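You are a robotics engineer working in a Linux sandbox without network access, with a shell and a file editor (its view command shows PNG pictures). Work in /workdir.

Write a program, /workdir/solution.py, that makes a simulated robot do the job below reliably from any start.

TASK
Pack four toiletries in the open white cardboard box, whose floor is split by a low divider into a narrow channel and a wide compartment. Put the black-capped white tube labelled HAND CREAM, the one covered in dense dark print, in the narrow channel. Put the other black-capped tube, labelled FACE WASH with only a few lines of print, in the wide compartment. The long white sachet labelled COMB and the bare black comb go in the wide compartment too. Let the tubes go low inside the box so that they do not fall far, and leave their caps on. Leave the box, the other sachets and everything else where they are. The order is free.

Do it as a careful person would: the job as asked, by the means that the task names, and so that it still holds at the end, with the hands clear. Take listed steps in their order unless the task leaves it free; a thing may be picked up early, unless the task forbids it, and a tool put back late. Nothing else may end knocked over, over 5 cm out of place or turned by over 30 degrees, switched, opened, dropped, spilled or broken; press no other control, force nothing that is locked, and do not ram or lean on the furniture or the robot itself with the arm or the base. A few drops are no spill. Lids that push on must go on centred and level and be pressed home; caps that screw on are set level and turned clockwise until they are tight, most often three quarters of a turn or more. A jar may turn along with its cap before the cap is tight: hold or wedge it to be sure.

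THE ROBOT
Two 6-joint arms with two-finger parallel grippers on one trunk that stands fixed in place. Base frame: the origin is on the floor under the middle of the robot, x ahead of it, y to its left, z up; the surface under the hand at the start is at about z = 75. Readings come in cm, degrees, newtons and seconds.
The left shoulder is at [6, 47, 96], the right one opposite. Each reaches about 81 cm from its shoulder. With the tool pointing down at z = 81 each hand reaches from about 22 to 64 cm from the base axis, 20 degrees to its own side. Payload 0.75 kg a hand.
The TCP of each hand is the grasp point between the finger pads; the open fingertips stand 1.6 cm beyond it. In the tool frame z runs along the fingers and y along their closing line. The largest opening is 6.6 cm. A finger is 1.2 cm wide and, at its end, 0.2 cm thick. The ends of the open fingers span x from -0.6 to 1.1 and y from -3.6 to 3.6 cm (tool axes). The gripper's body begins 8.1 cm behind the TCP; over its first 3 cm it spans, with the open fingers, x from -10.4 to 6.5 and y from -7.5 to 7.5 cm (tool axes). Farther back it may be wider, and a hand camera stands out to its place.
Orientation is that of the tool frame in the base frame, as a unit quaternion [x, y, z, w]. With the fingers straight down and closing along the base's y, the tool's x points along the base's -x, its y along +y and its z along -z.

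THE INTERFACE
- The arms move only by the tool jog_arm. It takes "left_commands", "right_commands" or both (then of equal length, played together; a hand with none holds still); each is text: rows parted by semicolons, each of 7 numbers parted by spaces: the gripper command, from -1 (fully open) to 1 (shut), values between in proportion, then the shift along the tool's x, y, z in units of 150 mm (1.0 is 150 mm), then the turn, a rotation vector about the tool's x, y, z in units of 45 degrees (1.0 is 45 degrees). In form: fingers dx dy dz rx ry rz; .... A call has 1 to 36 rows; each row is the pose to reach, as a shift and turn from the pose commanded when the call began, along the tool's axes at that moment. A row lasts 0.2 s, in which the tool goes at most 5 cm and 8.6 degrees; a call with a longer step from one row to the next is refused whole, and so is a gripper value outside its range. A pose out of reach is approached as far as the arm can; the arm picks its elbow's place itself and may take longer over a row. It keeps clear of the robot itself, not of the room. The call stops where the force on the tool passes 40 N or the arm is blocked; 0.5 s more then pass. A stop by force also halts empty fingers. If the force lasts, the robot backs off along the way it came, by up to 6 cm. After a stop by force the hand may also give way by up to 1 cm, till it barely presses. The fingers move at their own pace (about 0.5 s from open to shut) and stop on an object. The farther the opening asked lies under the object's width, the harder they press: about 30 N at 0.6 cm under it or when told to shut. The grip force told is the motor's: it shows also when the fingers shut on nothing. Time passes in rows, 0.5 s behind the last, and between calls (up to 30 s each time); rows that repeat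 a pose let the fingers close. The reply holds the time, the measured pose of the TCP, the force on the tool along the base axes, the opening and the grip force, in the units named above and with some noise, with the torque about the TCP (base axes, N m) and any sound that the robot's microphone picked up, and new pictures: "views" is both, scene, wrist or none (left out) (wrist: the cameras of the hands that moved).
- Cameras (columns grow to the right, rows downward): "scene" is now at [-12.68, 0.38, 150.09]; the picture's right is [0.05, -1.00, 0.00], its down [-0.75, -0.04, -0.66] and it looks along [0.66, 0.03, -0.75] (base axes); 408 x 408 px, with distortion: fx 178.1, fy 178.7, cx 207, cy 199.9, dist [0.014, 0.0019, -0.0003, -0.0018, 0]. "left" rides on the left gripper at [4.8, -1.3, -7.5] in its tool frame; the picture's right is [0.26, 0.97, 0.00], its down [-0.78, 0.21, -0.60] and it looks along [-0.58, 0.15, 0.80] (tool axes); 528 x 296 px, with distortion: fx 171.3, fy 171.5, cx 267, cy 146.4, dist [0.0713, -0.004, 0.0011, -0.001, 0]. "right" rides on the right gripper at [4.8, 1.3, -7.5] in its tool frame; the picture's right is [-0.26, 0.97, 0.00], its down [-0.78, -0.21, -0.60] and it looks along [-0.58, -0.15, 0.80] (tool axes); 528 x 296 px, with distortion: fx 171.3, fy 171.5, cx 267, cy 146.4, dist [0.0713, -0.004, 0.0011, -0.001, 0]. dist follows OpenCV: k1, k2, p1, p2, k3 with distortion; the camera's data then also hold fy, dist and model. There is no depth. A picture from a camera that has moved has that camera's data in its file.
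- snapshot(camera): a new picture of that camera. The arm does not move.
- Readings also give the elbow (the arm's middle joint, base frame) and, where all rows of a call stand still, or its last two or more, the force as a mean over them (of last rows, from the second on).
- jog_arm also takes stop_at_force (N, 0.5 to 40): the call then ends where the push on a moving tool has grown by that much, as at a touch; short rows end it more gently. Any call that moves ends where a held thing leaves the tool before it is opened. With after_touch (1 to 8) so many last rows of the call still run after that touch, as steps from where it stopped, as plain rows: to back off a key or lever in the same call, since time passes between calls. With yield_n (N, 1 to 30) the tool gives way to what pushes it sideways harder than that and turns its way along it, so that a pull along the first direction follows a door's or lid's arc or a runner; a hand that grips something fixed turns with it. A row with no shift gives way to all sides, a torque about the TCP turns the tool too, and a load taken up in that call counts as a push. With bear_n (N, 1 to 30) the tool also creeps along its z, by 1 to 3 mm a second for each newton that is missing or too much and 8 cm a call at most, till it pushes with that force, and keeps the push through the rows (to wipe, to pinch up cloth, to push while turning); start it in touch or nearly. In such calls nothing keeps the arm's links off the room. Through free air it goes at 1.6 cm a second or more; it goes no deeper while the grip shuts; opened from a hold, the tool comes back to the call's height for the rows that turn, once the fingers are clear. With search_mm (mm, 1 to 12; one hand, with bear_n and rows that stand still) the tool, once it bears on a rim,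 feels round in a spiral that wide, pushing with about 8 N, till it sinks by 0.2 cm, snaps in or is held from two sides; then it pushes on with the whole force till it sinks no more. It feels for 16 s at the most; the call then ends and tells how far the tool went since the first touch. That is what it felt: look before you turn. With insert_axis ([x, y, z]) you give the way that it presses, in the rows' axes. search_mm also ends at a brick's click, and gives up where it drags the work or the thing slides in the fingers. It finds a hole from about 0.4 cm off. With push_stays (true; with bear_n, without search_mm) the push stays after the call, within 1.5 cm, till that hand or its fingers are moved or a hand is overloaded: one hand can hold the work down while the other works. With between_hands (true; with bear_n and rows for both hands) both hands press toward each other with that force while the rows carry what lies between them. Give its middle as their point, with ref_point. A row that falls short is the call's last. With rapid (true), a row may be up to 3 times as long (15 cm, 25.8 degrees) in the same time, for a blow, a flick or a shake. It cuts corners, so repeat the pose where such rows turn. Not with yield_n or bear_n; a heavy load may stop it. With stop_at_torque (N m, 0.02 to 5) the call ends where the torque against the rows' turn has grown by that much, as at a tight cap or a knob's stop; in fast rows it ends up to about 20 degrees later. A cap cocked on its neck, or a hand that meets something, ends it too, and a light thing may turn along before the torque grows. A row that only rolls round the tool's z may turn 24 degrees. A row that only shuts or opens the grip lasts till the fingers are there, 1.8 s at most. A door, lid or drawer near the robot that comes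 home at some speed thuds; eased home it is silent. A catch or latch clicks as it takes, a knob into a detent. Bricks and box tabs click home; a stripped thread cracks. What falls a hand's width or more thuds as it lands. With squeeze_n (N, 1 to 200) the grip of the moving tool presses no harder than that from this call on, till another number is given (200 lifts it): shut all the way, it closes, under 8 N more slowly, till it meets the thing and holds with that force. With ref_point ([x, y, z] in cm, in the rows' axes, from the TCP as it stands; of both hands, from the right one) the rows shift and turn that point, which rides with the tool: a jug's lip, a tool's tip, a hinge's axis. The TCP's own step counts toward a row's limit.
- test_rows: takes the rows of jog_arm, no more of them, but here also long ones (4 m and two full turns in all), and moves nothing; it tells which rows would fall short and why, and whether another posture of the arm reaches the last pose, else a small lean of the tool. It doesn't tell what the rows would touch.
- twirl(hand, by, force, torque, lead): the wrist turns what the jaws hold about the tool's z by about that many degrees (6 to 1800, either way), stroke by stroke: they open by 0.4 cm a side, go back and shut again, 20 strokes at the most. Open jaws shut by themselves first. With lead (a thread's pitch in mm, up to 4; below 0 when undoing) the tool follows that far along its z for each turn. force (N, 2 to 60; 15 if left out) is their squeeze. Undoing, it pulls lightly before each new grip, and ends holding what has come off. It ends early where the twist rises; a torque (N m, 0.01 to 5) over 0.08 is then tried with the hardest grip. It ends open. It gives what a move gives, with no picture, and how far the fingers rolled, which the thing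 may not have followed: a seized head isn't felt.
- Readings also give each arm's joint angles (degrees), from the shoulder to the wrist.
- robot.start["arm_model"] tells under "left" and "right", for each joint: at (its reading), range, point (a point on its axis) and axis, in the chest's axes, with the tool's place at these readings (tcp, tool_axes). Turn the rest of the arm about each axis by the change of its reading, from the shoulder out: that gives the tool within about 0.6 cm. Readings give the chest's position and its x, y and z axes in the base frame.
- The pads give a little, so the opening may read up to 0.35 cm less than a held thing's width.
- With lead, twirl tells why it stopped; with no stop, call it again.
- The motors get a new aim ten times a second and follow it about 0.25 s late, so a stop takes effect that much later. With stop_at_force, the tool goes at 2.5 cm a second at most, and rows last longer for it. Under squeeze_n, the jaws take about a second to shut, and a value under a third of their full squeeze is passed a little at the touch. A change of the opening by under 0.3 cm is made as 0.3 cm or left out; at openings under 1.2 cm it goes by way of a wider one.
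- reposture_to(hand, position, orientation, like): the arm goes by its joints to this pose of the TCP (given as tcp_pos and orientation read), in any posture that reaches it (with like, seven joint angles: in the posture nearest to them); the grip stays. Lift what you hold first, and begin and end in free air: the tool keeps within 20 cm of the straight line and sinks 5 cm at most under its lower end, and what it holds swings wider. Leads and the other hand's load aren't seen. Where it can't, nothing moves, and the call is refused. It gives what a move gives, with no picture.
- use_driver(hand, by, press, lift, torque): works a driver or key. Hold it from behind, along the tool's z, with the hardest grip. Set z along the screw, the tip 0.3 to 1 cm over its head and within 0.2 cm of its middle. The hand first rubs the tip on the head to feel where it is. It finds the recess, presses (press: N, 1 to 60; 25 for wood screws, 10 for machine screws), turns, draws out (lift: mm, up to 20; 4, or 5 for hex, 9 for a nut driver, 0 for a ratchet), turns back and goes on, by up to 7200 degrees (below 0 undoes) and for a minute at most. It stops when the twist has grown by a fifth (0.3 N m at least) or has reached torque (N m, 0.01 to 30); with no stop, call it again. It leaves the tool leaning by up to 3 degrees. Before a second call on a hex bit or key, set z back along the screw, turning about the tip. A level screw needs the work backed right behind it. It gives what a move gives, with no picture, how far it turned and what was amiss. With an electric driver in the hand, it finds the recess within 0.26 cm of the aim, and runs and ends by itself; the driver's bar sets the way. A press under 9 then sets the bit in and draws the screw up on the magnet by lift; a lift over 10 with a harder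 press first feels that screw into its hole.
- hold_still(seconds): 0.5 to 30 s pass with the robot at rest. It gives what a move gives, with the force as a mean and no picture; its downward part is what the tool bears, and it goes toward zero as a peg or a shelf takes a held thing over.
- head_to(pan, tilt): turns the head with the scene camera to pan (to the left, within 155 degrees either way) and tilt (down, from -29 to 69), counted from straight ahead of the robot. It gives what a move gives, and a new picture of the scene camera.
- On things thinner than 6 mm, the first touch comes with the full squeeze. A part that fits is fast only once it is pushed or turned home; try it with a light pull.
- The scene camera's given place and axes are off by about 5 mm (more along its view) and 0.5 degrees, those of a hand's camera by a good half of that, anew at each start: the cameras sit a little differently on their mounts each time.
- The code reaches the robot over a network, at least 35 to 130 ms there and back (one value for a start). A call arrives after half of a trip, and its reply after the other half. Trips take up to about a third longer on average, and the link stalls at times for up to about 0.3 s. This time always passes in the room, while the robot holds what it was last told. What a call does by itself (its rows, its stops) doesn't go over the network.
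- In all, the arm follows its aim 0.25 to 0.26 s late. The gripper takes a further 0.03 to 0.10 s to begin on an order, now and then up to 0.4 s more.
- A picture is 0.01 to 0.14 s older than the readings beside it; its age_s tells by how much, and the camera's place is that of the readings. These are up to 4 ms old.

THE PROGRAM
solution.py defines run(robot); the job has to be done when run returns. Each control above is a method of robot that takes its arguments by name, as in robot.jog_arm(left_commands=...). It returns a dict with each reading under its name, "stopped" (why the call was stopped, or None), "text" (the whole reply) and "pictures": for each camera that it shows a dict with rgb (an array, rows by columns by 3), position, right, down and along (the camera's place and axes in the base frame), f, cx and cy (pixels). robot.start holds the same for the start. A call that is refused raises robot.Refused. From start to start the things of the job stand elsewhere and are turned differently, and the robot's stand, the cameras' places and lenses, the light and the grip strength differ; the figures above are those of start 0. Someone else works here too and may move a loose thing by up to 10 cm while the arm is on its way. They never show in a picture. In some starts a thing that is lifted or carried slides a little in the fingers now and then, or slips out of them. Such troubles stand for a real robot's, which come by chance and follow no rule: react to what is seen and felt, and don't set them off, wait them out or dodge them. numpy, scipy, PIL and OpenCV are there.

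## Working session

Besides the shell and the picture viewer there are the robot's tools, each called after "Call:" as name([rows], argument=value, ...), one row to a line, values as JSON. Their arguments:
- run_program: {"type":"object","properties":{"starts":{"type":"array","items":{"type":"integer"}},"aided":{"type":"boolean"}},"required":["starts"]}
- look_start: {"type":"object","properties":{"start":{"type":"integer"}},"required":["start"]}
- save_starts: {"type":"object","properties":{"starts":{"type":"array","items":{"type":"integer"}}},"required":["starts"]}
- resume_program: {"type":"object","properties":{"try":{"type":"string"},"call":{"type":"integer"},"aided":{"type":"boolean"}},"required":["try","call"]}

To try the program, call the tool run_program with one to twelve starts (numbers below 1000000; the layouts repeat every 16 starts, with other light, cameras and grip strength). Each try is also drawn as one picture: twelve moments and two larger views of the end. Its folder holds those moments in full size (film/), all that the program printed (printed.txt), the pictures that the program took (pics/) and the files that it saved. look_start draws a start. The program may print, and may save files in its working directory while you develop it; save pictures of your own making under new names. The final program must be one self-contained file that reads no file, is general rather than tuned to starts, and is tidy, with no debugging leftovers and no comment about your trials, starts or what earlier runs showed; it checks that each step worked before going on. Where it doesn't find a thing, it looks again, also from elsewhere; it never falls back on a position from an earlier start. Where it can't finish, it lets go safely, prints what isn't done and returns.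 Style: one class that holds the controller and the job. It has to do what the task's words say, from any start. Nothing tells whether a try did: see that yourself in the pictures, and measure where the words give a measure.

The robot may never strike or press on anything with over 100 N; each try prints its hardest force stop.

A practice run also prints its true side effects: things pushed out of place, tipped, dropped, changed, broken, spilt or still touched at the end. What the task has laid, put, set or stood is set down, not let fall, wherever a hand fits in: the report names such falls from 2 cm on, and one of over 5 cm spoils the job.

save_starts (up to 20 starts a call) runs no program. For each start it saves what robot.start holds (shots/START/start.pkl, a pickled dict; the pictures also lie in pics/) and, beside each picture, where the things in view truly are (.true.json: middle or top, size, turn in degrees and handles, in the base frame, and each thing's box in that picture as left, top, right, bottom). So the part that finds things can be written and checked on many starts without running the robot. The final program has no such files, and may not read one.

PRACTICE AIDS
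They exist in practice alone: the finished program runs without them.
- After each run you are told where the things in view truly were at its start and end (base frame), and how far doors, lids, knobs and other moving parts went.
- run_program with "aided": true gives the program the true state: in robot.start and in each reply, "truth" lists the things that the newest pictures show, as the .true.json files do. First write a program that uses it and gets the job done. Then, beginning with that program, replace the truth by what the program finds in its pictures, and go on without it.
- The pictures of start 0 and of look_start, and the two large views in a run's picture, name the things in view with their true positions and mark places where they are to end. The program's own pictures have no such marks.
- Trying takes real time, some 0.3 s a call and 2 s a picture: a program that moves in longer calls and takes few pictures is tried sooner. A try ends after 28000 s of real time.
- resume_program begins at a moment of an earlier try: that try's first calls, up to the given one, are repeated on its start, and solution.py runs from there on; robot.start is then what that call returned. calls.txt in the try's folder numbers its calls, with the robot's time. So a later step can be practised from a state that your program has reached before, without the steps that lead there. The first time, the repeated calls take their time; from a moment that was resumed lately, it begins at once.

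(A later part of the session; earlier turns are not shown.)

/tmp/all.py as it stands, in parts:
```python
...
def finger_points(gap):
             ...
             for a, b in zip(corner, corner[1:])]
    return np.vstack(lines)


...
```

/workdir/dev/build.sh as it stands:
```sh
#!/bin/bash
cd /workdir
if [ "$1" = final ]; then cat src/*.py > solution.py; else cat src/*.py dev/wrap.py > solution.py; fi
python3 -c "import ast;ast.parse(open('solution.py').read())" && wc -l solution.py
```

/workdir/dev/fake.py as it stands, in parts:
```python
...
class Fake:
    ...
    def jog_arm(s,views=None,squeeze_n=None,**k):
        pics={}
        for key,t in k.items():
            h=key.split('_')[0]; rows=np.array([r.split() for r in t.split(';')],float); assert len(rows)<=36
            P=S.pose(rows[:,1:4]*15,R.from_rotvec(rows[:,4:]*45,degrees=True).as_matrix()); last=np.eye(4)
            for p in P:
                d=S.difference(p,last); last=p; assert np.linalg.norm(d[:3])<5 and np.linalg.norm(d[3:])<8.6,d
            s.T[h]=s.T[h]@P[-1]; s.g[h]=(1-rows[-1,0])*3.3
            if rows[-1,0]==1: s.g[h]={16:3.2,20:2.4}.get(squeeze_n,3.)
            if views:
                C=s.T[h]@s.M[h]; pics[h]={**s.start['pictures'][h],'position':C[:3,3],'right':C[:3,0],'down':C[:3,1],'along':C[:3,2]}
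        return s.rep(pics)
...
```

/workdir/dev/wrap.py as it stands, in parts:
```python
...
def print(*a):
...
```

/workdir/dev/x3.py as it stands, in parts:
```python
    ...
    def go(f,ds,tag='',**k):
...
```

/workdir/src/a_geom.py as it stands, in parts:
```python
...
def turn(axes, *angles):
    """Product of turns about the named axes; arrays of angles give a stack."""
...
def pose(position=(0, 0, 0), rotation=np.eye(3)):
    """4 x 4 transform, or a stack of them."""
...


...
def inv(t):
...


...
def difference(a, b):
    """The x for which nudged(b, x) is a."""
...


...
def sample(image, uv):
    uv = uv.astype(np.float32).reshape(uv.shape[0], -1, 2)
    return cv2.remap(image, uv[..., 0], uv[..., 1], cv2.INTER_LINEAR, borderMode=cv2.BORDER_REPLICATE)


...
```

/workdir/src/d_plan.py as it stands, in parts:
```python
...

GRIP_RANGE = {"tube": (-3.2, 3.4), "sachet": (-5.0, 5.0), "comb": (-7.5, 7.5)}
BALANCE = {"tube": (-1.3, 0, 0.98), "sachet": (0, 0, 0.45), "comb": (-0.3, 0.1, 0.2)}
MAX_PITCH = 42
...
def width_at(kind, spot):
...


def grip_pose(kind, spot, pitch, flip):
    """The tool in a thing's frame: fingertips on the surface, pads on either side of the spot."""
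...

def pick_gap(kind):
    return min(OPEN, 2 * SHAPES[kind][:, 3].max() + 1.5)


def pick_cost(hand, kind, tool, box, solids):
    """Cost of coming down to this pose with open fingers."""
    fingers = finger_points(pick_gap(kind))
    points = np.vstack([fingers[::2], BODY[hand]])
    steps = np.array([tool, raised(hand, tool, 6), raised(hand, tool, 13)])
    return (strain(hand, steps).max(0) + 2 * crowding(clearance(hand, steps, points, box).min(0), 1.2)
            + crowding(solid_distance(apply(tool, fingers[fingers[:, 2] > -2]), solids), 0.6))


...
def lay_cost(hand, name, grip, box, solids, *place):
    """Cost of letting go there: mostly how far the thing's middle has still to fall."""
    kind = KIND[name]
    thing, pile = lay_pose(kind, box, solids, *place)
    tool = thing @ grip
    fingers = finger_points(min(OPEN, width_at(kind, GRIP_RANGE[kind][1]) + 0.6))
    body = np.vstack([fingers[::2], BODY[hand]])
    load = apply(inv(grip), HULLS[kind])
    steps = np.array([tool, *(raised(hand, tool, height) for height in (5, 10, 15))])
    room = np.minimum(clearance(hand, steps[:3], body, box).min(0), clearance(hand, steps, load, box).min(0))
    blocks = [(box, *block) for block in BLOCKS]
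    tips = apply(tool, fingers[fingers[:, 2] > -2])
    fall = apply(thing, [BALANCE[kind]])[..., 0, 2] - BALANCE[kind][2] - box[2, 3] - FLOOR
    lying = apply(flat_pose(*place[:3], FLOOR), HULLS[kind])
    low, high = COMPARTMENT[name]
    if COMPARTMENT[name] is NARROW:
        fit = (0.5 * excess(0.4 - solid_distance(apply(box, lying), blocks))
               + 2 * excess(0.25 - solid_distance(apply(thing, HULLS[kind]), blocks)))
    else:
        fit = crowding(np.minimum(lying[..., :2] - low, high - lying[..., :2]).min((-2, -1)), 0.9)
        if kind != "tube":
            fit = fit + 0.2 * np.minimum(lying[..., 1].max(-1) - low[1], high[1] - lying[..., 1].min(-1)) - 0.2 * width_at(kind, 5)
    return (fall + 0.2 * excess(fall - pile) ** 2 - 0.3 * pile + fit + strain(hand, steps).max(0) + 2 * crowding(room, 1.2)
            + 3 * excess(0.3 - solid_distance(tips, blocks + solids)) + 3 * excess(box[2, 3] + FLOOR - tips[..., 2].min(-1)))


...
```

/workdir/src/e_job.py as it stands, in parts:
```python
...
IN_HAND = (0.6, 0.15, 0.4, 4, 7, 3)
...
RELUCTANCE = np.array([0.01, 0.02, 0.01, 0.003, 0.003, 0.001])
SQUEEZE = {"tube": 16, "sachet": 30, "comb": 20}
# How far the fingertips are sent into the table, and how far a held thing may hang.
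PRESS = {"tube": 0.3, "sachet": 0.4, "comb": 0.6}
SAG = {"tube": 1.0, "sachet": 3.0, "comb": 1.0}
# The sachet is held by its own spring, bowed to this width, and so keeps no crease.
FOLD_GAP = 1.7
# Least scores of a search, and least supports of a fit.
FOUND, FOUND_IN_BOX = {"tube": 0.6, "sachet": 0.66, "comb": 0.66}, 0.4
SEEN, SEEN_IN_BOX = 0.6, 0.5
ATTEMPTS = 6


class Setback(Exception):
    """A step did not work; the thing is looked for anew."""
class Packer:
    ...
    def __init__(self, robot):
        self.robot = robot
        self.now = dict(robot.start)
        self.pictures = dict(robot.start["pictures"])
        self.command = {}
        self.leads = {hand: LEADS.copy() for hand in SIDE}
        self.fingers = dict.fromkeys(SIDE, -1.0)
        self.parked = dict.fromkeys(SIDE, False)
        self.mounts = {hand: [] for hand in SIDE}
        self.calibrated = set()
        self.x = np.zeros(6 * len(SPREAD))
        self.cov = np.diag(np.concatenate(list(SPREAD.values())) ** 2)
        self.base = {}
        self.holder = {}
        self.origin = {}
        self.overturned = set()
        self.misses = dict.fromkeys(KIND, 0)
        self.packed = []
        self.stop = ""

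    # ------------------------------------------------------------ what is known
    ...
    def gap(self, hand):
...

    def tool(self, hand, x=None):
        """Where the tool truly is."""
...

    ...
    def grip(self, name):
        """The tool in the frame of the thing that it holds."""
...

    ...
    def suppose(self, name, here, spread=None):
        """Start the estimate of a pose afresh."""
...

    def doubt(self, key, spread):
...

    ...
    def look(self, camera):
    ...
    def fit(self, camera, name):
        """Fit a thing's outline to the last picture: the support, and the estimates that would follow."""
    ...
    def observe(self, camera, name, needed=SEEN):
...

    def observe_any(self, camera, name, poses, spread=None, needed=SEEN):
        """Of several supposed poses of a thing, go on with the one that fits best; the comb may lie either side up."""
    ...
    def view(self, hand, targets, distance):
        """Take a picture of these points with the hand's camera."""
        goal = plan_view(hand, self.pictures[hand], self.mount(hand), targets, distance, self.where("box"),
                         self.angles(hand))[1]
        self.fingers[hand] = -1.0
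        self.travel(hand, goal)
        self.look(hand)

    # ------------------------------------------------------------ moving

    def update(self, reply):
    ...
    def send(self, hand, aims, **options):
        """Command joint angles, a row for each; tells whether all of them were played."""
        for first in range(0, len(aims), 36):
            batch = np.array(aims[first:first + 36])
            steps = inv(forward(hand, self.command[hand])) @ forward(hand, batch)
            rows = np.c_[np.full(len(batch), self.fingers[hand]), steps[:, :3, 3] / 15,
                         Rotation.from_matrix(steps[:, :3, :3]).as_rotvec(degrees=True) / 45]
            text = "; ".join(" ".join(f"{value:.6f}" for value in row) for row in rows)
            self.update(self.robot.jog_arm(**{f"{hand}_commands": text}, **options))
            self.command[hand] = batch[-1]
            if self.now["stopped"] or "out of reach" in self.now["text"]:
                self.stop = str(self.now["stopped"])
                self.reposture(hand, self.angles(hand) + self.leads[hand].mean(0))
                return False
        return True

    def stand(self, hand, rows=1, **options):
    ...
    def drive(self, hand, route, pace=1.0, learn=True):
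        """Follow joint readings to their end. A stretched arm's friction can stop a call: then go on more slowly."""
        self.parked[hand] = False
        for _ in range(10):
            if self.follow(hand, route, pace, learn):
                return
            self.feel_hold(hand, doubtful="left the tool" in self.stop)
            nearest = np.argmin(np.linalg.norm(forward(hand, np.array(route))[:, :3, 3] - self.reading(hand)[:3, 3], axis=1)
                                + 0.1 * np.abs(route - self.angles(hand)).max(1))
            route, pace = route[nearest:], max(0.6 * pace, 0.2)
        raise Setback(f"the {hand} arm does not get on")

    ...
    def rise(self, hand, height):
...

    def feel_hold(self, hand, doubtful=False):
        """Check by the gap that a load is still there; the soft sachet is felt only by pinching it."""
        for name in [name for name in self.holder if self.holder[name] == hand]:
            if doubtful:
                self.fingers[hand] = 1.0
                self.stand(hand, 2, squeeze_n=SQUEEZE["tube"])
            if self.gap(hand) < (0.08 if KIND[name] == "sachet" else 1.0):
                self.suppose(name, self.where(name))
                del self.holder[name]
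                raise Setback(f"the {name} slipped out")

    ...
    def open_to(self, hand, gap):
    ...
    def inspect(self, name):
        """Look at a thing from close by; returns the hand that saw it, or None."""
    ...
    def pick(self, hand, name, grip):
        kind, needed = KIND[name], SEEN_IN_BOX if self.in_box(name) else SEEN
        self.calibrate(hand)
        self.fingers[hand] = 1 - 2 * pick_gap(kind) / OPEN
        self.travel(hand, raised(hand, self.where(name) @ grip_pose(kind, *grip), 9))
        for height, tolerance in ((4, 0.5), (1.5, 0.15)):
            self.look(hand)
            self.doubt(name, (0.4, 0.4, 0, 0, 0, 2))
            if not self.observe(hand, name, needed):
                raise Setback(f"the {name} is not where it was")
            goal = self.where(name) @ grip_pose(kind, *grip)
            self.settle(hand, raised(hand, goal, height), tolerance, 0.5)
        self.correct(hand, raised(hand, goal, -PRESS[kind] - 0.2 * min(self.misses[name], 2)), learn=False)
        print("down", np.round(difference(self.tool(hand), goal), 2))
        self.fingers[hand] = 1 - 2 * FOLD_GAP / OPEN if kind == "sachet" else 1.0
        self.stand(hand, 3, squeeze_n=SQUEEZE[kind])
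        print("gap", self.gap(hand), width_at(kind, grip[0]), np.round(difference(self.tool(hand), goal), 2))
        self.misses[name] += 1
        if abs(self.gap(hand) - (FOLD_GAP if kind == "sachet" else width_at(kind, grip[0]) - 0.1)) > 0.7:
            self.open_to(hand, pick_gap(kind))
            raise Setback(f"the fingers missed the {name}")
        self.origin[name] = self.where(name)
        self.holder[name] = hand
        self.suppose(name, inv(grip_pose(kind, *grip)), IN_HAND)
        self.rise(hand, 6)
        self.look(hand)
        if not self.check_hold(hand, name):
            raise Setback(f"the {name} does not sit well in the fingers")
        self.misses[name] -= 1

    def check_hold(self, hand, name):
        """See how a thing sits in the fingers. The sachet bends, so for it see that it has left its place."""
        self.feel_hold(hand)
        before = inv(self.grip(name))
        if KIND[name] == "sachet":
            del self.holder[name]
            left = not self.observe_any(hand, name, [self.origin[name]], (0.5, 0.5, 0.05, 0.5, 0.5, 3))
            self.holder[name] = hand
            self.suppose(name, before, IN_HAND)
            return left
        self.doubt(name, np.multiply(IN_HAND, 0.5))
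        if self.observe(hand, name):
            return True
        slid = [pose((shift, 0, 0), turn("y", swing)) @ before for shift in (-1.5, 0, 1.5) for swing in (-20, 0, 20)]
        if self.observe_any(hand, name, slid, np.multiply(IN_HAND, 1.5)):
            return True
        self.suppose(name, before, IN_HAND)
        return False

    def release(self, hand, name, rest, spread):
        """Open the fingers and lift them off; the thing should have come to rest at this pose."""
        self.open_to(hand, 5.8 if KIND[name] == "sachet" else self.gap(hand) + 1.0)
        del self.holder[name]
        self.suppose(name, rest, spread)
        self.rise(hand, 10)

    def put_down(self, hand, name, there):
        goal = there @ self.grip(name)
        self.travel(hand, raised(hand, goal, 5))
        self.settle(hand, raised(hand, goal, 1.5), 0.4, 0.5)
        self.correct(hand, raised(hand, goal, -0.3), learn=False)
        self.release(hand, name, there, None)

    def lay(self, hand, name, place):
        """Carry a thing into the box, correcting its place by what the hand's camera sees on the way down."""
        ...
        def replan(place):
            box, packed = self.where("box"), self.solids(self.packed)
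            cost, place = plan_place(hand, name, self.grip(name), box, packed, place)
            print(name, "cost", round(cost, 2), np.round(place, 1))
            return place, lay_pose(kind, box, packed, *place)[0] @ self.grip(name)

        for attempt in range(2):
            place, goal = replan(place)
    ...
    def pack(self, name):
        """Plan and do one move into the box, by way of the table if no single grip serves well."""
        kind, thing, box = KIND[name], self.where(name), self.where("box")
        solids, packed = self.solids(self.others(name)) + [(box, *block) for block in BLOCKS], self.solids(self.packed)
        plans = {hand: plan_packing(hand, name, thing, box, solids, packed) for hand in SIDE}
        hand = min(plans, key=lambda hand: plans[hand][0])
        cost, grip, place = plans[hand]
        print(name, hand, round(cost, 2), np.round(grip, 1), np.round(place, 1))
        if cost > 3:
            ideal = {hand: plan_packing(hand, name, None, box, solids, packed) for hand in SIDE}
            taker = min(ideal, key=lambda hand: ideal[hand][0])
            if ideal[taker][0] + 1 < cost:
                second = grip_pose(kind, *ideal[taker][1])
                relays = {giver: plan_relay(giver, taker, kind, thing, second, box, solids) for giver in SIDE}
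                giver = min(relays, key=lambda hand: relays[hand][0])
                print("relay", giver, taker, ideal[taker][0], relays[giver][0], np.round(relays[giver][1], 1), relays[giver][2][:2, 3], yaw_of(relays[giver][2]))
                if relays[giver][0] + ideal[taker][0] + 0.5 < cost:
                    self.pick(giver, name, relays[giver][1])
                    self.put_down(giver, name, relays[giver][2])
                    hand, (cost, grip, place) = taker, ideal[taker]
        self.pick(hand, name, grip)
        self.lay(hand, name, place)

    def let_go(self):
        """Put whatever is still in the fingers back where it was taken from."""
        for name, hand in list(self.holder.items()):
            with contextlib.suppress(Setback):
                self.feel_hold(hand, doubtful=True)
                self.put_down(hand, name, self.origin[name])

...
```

View /workdir/runs/017_start1/x.png

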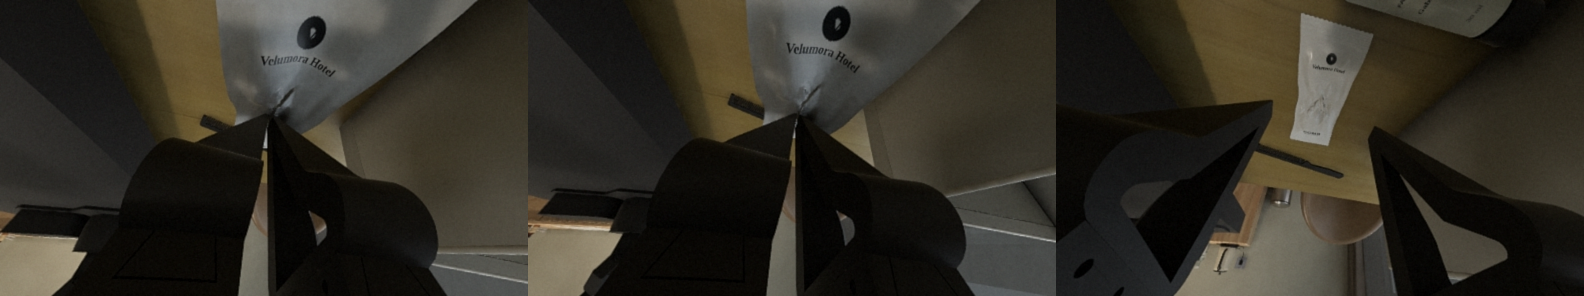

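```bash
cd /workdir; python3 - <<'E'
import re
def sub(path, a, b):
    s=open(path).read(); assert s.count(a)==1,(path,a,s.count(a)); open(path,'w').write(s.replace(a,b))
g='src/a_geom.py'
sub(g,'''    uv = uv.astype(np.float32).reshape(uv.shape[0], -1, 2)
''','''    if not len(uv):
        return np.zeros((0, 1), np.float32)
    uv = uv.astype(np.float32).reshape(len(uv), -1, 2)
''')
d='src/d_plan.py'
sub(d,'''"sachet": (-5.0, 5.0), "comb": (-7.5, 7.5)}
''','''"sachet": (-0.4, 0.4), "comb": (-7.5, 7.5)}
# The fingers' opening before they take a thing and after they let it go. They pinch up a fold of the sachet's film.
PICK_GAP = {"tube": 5.4, "sachet": 2.6, "comb": 4.0}
FREE_GAP = {"tube": 4.2, "sachet": 2.4, "comb": 3.1}
''')
sub(d,'''def pick_gap(kind):
    return min(OPEN, 2 * SHAPES[kind][:, 3].max() + 1.5)


''','')
sub(d,'finger_points(pick_gap(kind))','finger_points(PICK_GAP[kind])')
sub(d,'finger_points(min(OPEN, width_at(kind, GRIP_RANGE[kind][1]) + 0.6))','finger_points(FREE_GAP[kind])')
e='src/e_job.py'
sub(e,'''SQUEEZE = {"tube": 16, "sachet": 30, "comb": 20}''','''SQUEEZE = {"tube": 16, "sachet": 10, "comb": 20}''')
sub(e,'''"sachet": 3.0, "comb": 1.0}
# The sachet is held by its own spring, bowed to this width, and so keeps no crease.
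FOLD_GAP = 1.7
''','''"sachet": 4.0, "comb": 1.0}
EMPTY_GAP = 0.07
''')
sub(e,'''ATTEMPTS = 6
''','''ATTEMPTS = 6
# A plan that costs more than this strains the arm or leaves it no room.
MAX_COST = 14
''')
sub(e,'''            self.feel_hold(hand, doubtful="left the tool" in self.stop)
''','''            self.feel_hold(hand)
''')
sub(e,'''                self.stop = str(self.now["stopped"])
''','')
sub(e,'''        self.stop = ""
''','')
sub(e,'''    def feel_hold(self, hand, doubtful=False):
        """Check by the gap that a load is still there; the soft sachet is felt only by pinching it."""
        for name in [name for name in self.holder if self.holder[name] == hand]:
            if doubtful:
                self.fingers[hand] = 1.0
                self.stand(hand, 2, squeeze_n=SQUEEZE["tube"])
            if self.gap(hand) < (0.08 if KIND[name] == "sachet" else 1.0):
''','''    def feel_hold(self, hand):
        """Check by the gap, once the fingers have come to rest, that a load is still there."""
        for name in [name for name in self.holder if self.holder[name] == hand]:
            if not self.held_gap - 0.3 < self.gap(hand) > 2 * EMPTY_GAP:
                self.stand(hand, 6)
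            self.held_gap = self.gap(hand)
            if self.gap(hand) < EMPTY_GAP:
''')
sub(e,'''        self.holder = {}
''','''        self.holder = {}
        self.held_gap = 0.0
''')
sub(e,'''1 - 2 * pick_gap(kind) / OPEN''','''1 - 2 * PICK_GAP[kind] / OPEN''')
sub(e,'''        self.fingers[hand] = 1 - 2 * FOLD_GAP / OPEN if kind == "sachet" else 1.0
''','''        self.fingers[hand] = 1.0
''')
sub(e,'''        if abs(self.gap(hand) - (FOLD_GAP if kind == "sachet" else width_at(kind, grip[0]) - 0.1)) > 0.7:
            self.open_to(hand, pick_gap(kind))
''','''        if self.gap(hand) < EMPTY_GAP or abs(self.gap(hand) - (kind != "sachet") * width_at(kind, grip[0]) + 0.1) > 0.7:
            self.open_to(hand, PICK_GAP[kind])
''')
sub(e,'''        self.holder[name] = hand
        self.suppose(name, inv(grip_pose(kind, *grip)), IN_HAND)
''','''        self.holder[name], self.held_gap = hand, self.gap(hand)
        self.suppose(name, inv(grip_pose(kind, *grip)), IN_HAND)
''')
s=open(e).read()
a=s.index('    def check_hold'); b=s.index('    def put_down')
s=s[:a]+'''    def check_hold(self, hand, name):
        """See how a thing sits in the fingers; the sachet, which bends, is only felt."""
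        self.feel_hold(hand)
        if KIND[name] == "sachet":
            return True
        before = inv(self.grip(name))
        self.doubt(name, np.multiply(IN_HAND, 0.5))
        support, x, cov = self.fit(hand, name)
        if support < 0.7:
            slid = [pose((shift, 0, 0), turn("y", swing)) @ before for shift in (-1.5, 0, 1.5) for swing in (-20, 0, 20)]
            base = self.base[name]
            if self.observe_any(hand, name, slid, np.multiply(IN_HAND, 1.5), max(support + 0.2, SEEN)):
                return True
            self.suppose(name, before, IN_HAND)
            if support < 0.5:
                return False
            self.base[name] = base
        self.x, self.cov = x, cov
        return True

    def release(self, hand, name, rest, spread):
        """Open the fingers and lift them off; the thing should have come to rest at this pose."""
        self.open_to(hand, FREE_GAP["sachet"] if name == "sachet" else self.gap(hand) + 1.0)
        del self.holder[name]
        self.suppose(name, rest, spread)
        self.rise(hand, 10)

'''+s[b:]
open(e,'w').write(s)
sub(e,'''                self.feel_hold(hand, doubtful=True)
''','''                self.feel_hold(hand)
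''')
sub(e,'''            print(name, "cost", round(cost, 2), np.round(place, 1))
''','''            print(name, "cost", round(cost, 2), np.round(place, 1))
            if cost > MAX_COST:
                raise Setback(f"the {name} cannot be laid as it is held")
''')
sub(e,'''        self.pick(hand, name, grip)
        self.lay(hand, name, place)
''','''        if cost > MAX_COST:
            raise Setback(f"no hand gets at the {name}")
        self.pick(hand, name, grip)
        self.lay(hand, name, place)
''')
sub(e,'''                if relays[giver][0] + ideal[taker][0] + 0.5 < cost:''','''                if relays[giver][0] + ideal[taker][0] + 0.5 < min(cost, 1.5 * MAX_COST):''')
sub(e,'''        print("down", np.round(difference(self.tool(hand), goal), 2))
        self.release(''','''        print("down", np.round(difference(self.tool(hand), goal), 2))
        self.feel_hold(hand)
        self.release(''')
sub(e,'''        self.look(hand)
        self.observe(hand, "box")
        if not (self.observe(hand, name, SEEN_IN_BOX) or self.inspect(name)):
            raise''','''        self.look(hand)
        self.observe(hand, "box")
        if not (self.observe(hand, name, SEEN_IN_BOX) or self.inspect(name) or kind == "sachet"):
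            raise''')
sub('dev/fake.py','{16:3.2,20:2.4}.get(squeeze_n,3.)','{16:3.2,20:2.4,10:.2}.get(squeeze_n,s.last)\n            s.last=s.g[h]')
sub('dev/fake.py','s.n=0','s.n=0; s.last=3.')
E
dev/build.sh; time python3 dev/fake.py | tail -5
```

```text
1443 solution.py
relay right left 1.192194181285611 0.027316340846204885 [ 0.9 -2.   1. ] [26.86918544  5.0021438 ] 83.48403353065129
112 calls
real	0m31.043s
user	0m35.583s
sys	0m0.355s
```

Call:
run_program(starts=[1,3,6,11,12,14], aided=true)

```text
start 1: the program ran to its end; ended at 205 s after 103 calls; force stops 0; side effects: none; picture: runs/018_start1/film.png
truly, at the start (base frame, cm): hand cream tube middle [27.0, 25.0, 75.9], turned -90.0 degrees; narrow box compartment top [56.7, 19.9, 75.3], turned -93.0 degrees; face wash tube middle [37.0, 14.1, 75.9], turned -92.0 degrees; wide box compartment top [56.1, 6.8, 75.3], turned -93.0 degrees; comb sachet middle [32.0, 3.0, 75.5], turned 0.0 degrees; comb middle [33.1, -12.7, 75.2], turned 73.0 degrees; tube cap middle [42.2, 13.9, 76.3], turned -92.0 degrees; tube cap middle [21.8, 25.0, 76.3], turned -90.0 degrees; white box middle [56.2, 10.0, 82.5], turned -93.0 degrees; thick USB cable middle [67.0, 31.6, 75.9]
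truly, at the end (base frame, cm): hand cream tube middle [53.4, 20.0, 76.3], turned -86.0 degrees; face wash tube middle [52.9, 4.8, 76.8], turned 119.0 degrees; wide box compartment top [56.2, 6.6, 75.3], turned -93.0 degrees; comb sachet middle [56.2, 10.4, 75.7]; comb middle [59.7, 4.9, 76.8], turned 40.0 degrees; tube cap middle [48.2, 19.6, 76.7], turned -86.0 degrees

start 3: the program ran to its end; ended at 222 s after 108 calls; force stops 0; side effects: none; picture: runs/018_start3/film.png
truly, at the start (base frame, cm): hand cream tube middle [32.0, 15.0, 75.9], turned -90.0 degrees; face wash tube middle [42.0, 4.1, 75.9], turned -92.0 degrees; comb sachet middle [37.0, -7.0, 75.5], turned 0.0 degrees; comb middle [44.4, -28.0, 75.2], turned -113.0 degrees; tube cap middle [26.8, 15.0, 76.3], turned -90.0 degrees; tube cap middle [47.2, 3.9, 76.3], turned -92.0 degrees
truly, at the end (base frame, cm): hand cream tube middle [63.9, 9.8, 76.3], turned -96.0 degrees; narrow box compartment top [61.7, 9.6, 75.3], turned -93.0 degrees; face wash tube middle [58.9, 1.4, 76.4], turned 78.0 degrees; wide box compartment top [61.1, -3.5, 75.3], turned -93.0 degrees; comb sachet middle [61.8, -1.6, 75.7]; comb middle [60.9, -2.7, 76.3], turned -91.0 degrees

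start 6: the program ran to its end; ended at 237 s after 114 calls; force stops 0; side effects: none; picture: runs/018_start6/film.png
truly, at the start (base frame, cm): hand cream tube middle [27.0, 10.0, 75.9], turned -90.0 degrees; face wash tube middle [37.0, -0.9, 75.9], turned -92.0 degrees; wide box compartment top [56.1, -8.2, 75.3], turned -93.0 degrees; comb sachet middle [32.0, -12.0, 75.5], turned 0.0 degrees; comb middle [41.4, -27.5, 75.2], turned 108.0 degrees; tube cap middle [21.8, 10.0, 76.3], turned -90.0 degrees; tube cap middle [42.2, -1.1, 76.3], turned -92.0 degrees; white box middle [56.2, -5.0, 82.5], turned -93.0 degrees
truly, at the end (base frame, cm): hand cream tube middle [53.6, 5.2, 76.3], turned -91.0 degrees; comb sachet middle [52.8, -13.2, 76.1]; comb middle [58.6, -4.4, 75.6], turned 77.0 degrees
relay left right 3.2860921825428333 0.012653712507378767 [-1.1 -0.6  0. ] [27.16712265  0.89844819] 59.79110391439137

start 11: the program ran to its end; ended at 324 s after 153 calls; force stops 0; side effects: none; picture: runs/018_start11/film.png
truly, at the start (base frame, cm): hand cream tube middle [27.0, 25.0, 75.9], turned -90.0 degrees; face wash tube middle [37.0, 14.1, 75.9], turned -92.0 degrees; wide box compartment top [56.1, 6.8, 75.3], turned -93.0 degrees; comb sachet middle [32.0, 3.0, 75.5], turned 0.0 degrees; comb middle [38.7, -4.0, 75.2], turned 8.0 degrees; tube cap middle [21.8, 25.0, 76.3], turned -90.0 degrees; tube cap middle [42.2, 13.9, 76.3], turned -92.0 degrees; thick USB cable middle [67.0, 31.6, 75.9]; white box middle [56.2, 10.0, 82.5], turned -93.0 degrees
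truly, at the end (base frame, cm): hand cream tube middle [54.1, 20.2, 76.3], turned -91.0 degrees; face wash tube middle [56.2, 6.8, 76.4], turned -133.0 degrees; wide box compartment top [56.2, 6.7, 75.3], turned -93.0 degrees; comb sachet middle [50.8, 11.5, 76.2]; comb middle [56.9, 11.2, 76.0], turned 89.0 degrees
Trying again: the sachet slipped out.
relay left left 0.2950573431359957 91.8829177311462 [ 0.1 -5.3  1. ] [32.57341962 21.56813985] 2.713762490321365
Trying again: no hand gets at the sachet.
relay left left 0.2924806675136171 85.37691259457908 [ -0.4 -10.2   1. ] [32.91842875 21.27361483] 2.488891296736359
Trying again: no hand gets at the sachet.
relay left left 0.2913707456301058 87.10920816196874 [ 0.4 -5.4  0. ] [28.76950072 26.56849861] 96.51816151495167
Trying again: no hand gets at the sachet.
relay left left 0.28385111795618045 107.52762069629195 [ 0.3 -6.3  0. ] [31.68711075 20.9726195 ] -173.8238862853426
Trying again: no hand gets at the sachet.
relay left left 0.2830123956503079 107.83415275668096 [-0.4 -5.9  1. ] [32.04613274 21.31327762] 3.2684286805794103
Trying again: no hand gets at the sachet.
relay right left 0.4946531232811937 0.3207904222090904 [-5.4 -3.2  1. ] [27.54585224  9.90886351] 98.02029480628816

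start 12: the program ran to its end; ended at 260 s after 124 calls; force stops 0; side effects: none; picture: runs/018_start12/film.png
truly, at the start (base frame, cm): hand cream tube middle [37.0, 30.0, 75.9], turned -90.0 degrees; face wash tube middle [47.0, 19.1, 75.9], turned -92.0 degrees; comb sachet middle [42.0, 8.0, 75.5], turned 0.0 degrees; comb middle [45.3, -14.4, 75.2], turned 170.0 degrees; tube cap middle [31.8, 30.0, 76.3], turned -90.0 degrees; tube cap middle [52.2, 18.9, 76.3], turned -92.0 degrees
truly, at the end (base frame, cm): hand cream tube middle [64.5, 24.7, 76.3], turned -90.0 degrees; narrow box compartment top [66.7, 24.9, 75.3], turned -93.0 degrees; face wash tube middle [63.5, 12.4, 76.3], turned 105.0 degrees; wide box compartment top [66.1, 11.7, 75.3], turned -93.0 degrees; comb sachet middle [67.2, 16.0, 75.7]; comb middle [66.5, 17.1, 76.4], turned -93.0 degrees
relay right left 1.7053868742803031 0.03638805142691692 [ 0.9 -1.6  0. ] [29.01118333  5.832979  ] -88.84888976809137

start 14: the program ran to its end; ended at 224 s after 111 calls; force stops 0; side effects: none; picture: runs/018_start14/film.png
truly, at the start (base frame, cm): hand cream tube middle [32.0, 30.0, 75.9], turned -90.0 degrees; narrow box compartment top [61.7, 24.9, 75.3], turned -93.0 degrees; face wash tube middle [42.0, 19.1, 75.9], turned -92.0 degrees; wide box compartment top [61.1, 11.8, 75.3], turned -93.0 degrees; comb sachet middle [37.0, 8.0, 75.5], turned 0.0 degrees; comb middle [47.2, -14.2, 75.2], turned -12.0 degrees; tube cap middle [26.8, 30.0, 76.3], turned -90.0 degrees; tube cap middle [47.2, 18.9, 76.3], turned -92.0 degrees; white box middle [61.3, 15.0, 82.5], turned -93.0 degrees
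truly, at the end (base frame, cm): hand cream tube middle [58.7, 25.1, 76.3], turned -87.0 degrees; narrow box compartment top [61.7, 24.9, 75.3], turned -93.0 degrees; face wash tube middle [63.0, 9.3, 76.3], turned -102.0 degrees; wide box compartment top [61.1, 11.7, 75.3], turned -93.0 degrees; comb sachet middle [61.0, 15.5, 75.8]; comb middle [61.2, 6.4, 75.6], turned -93.0 degrees
relay right left 1.1782287495363957 0.034971364131953286 [ 0.9 -2.   0. ] [26.85780797  6.98682432] -93.30870600992671
```

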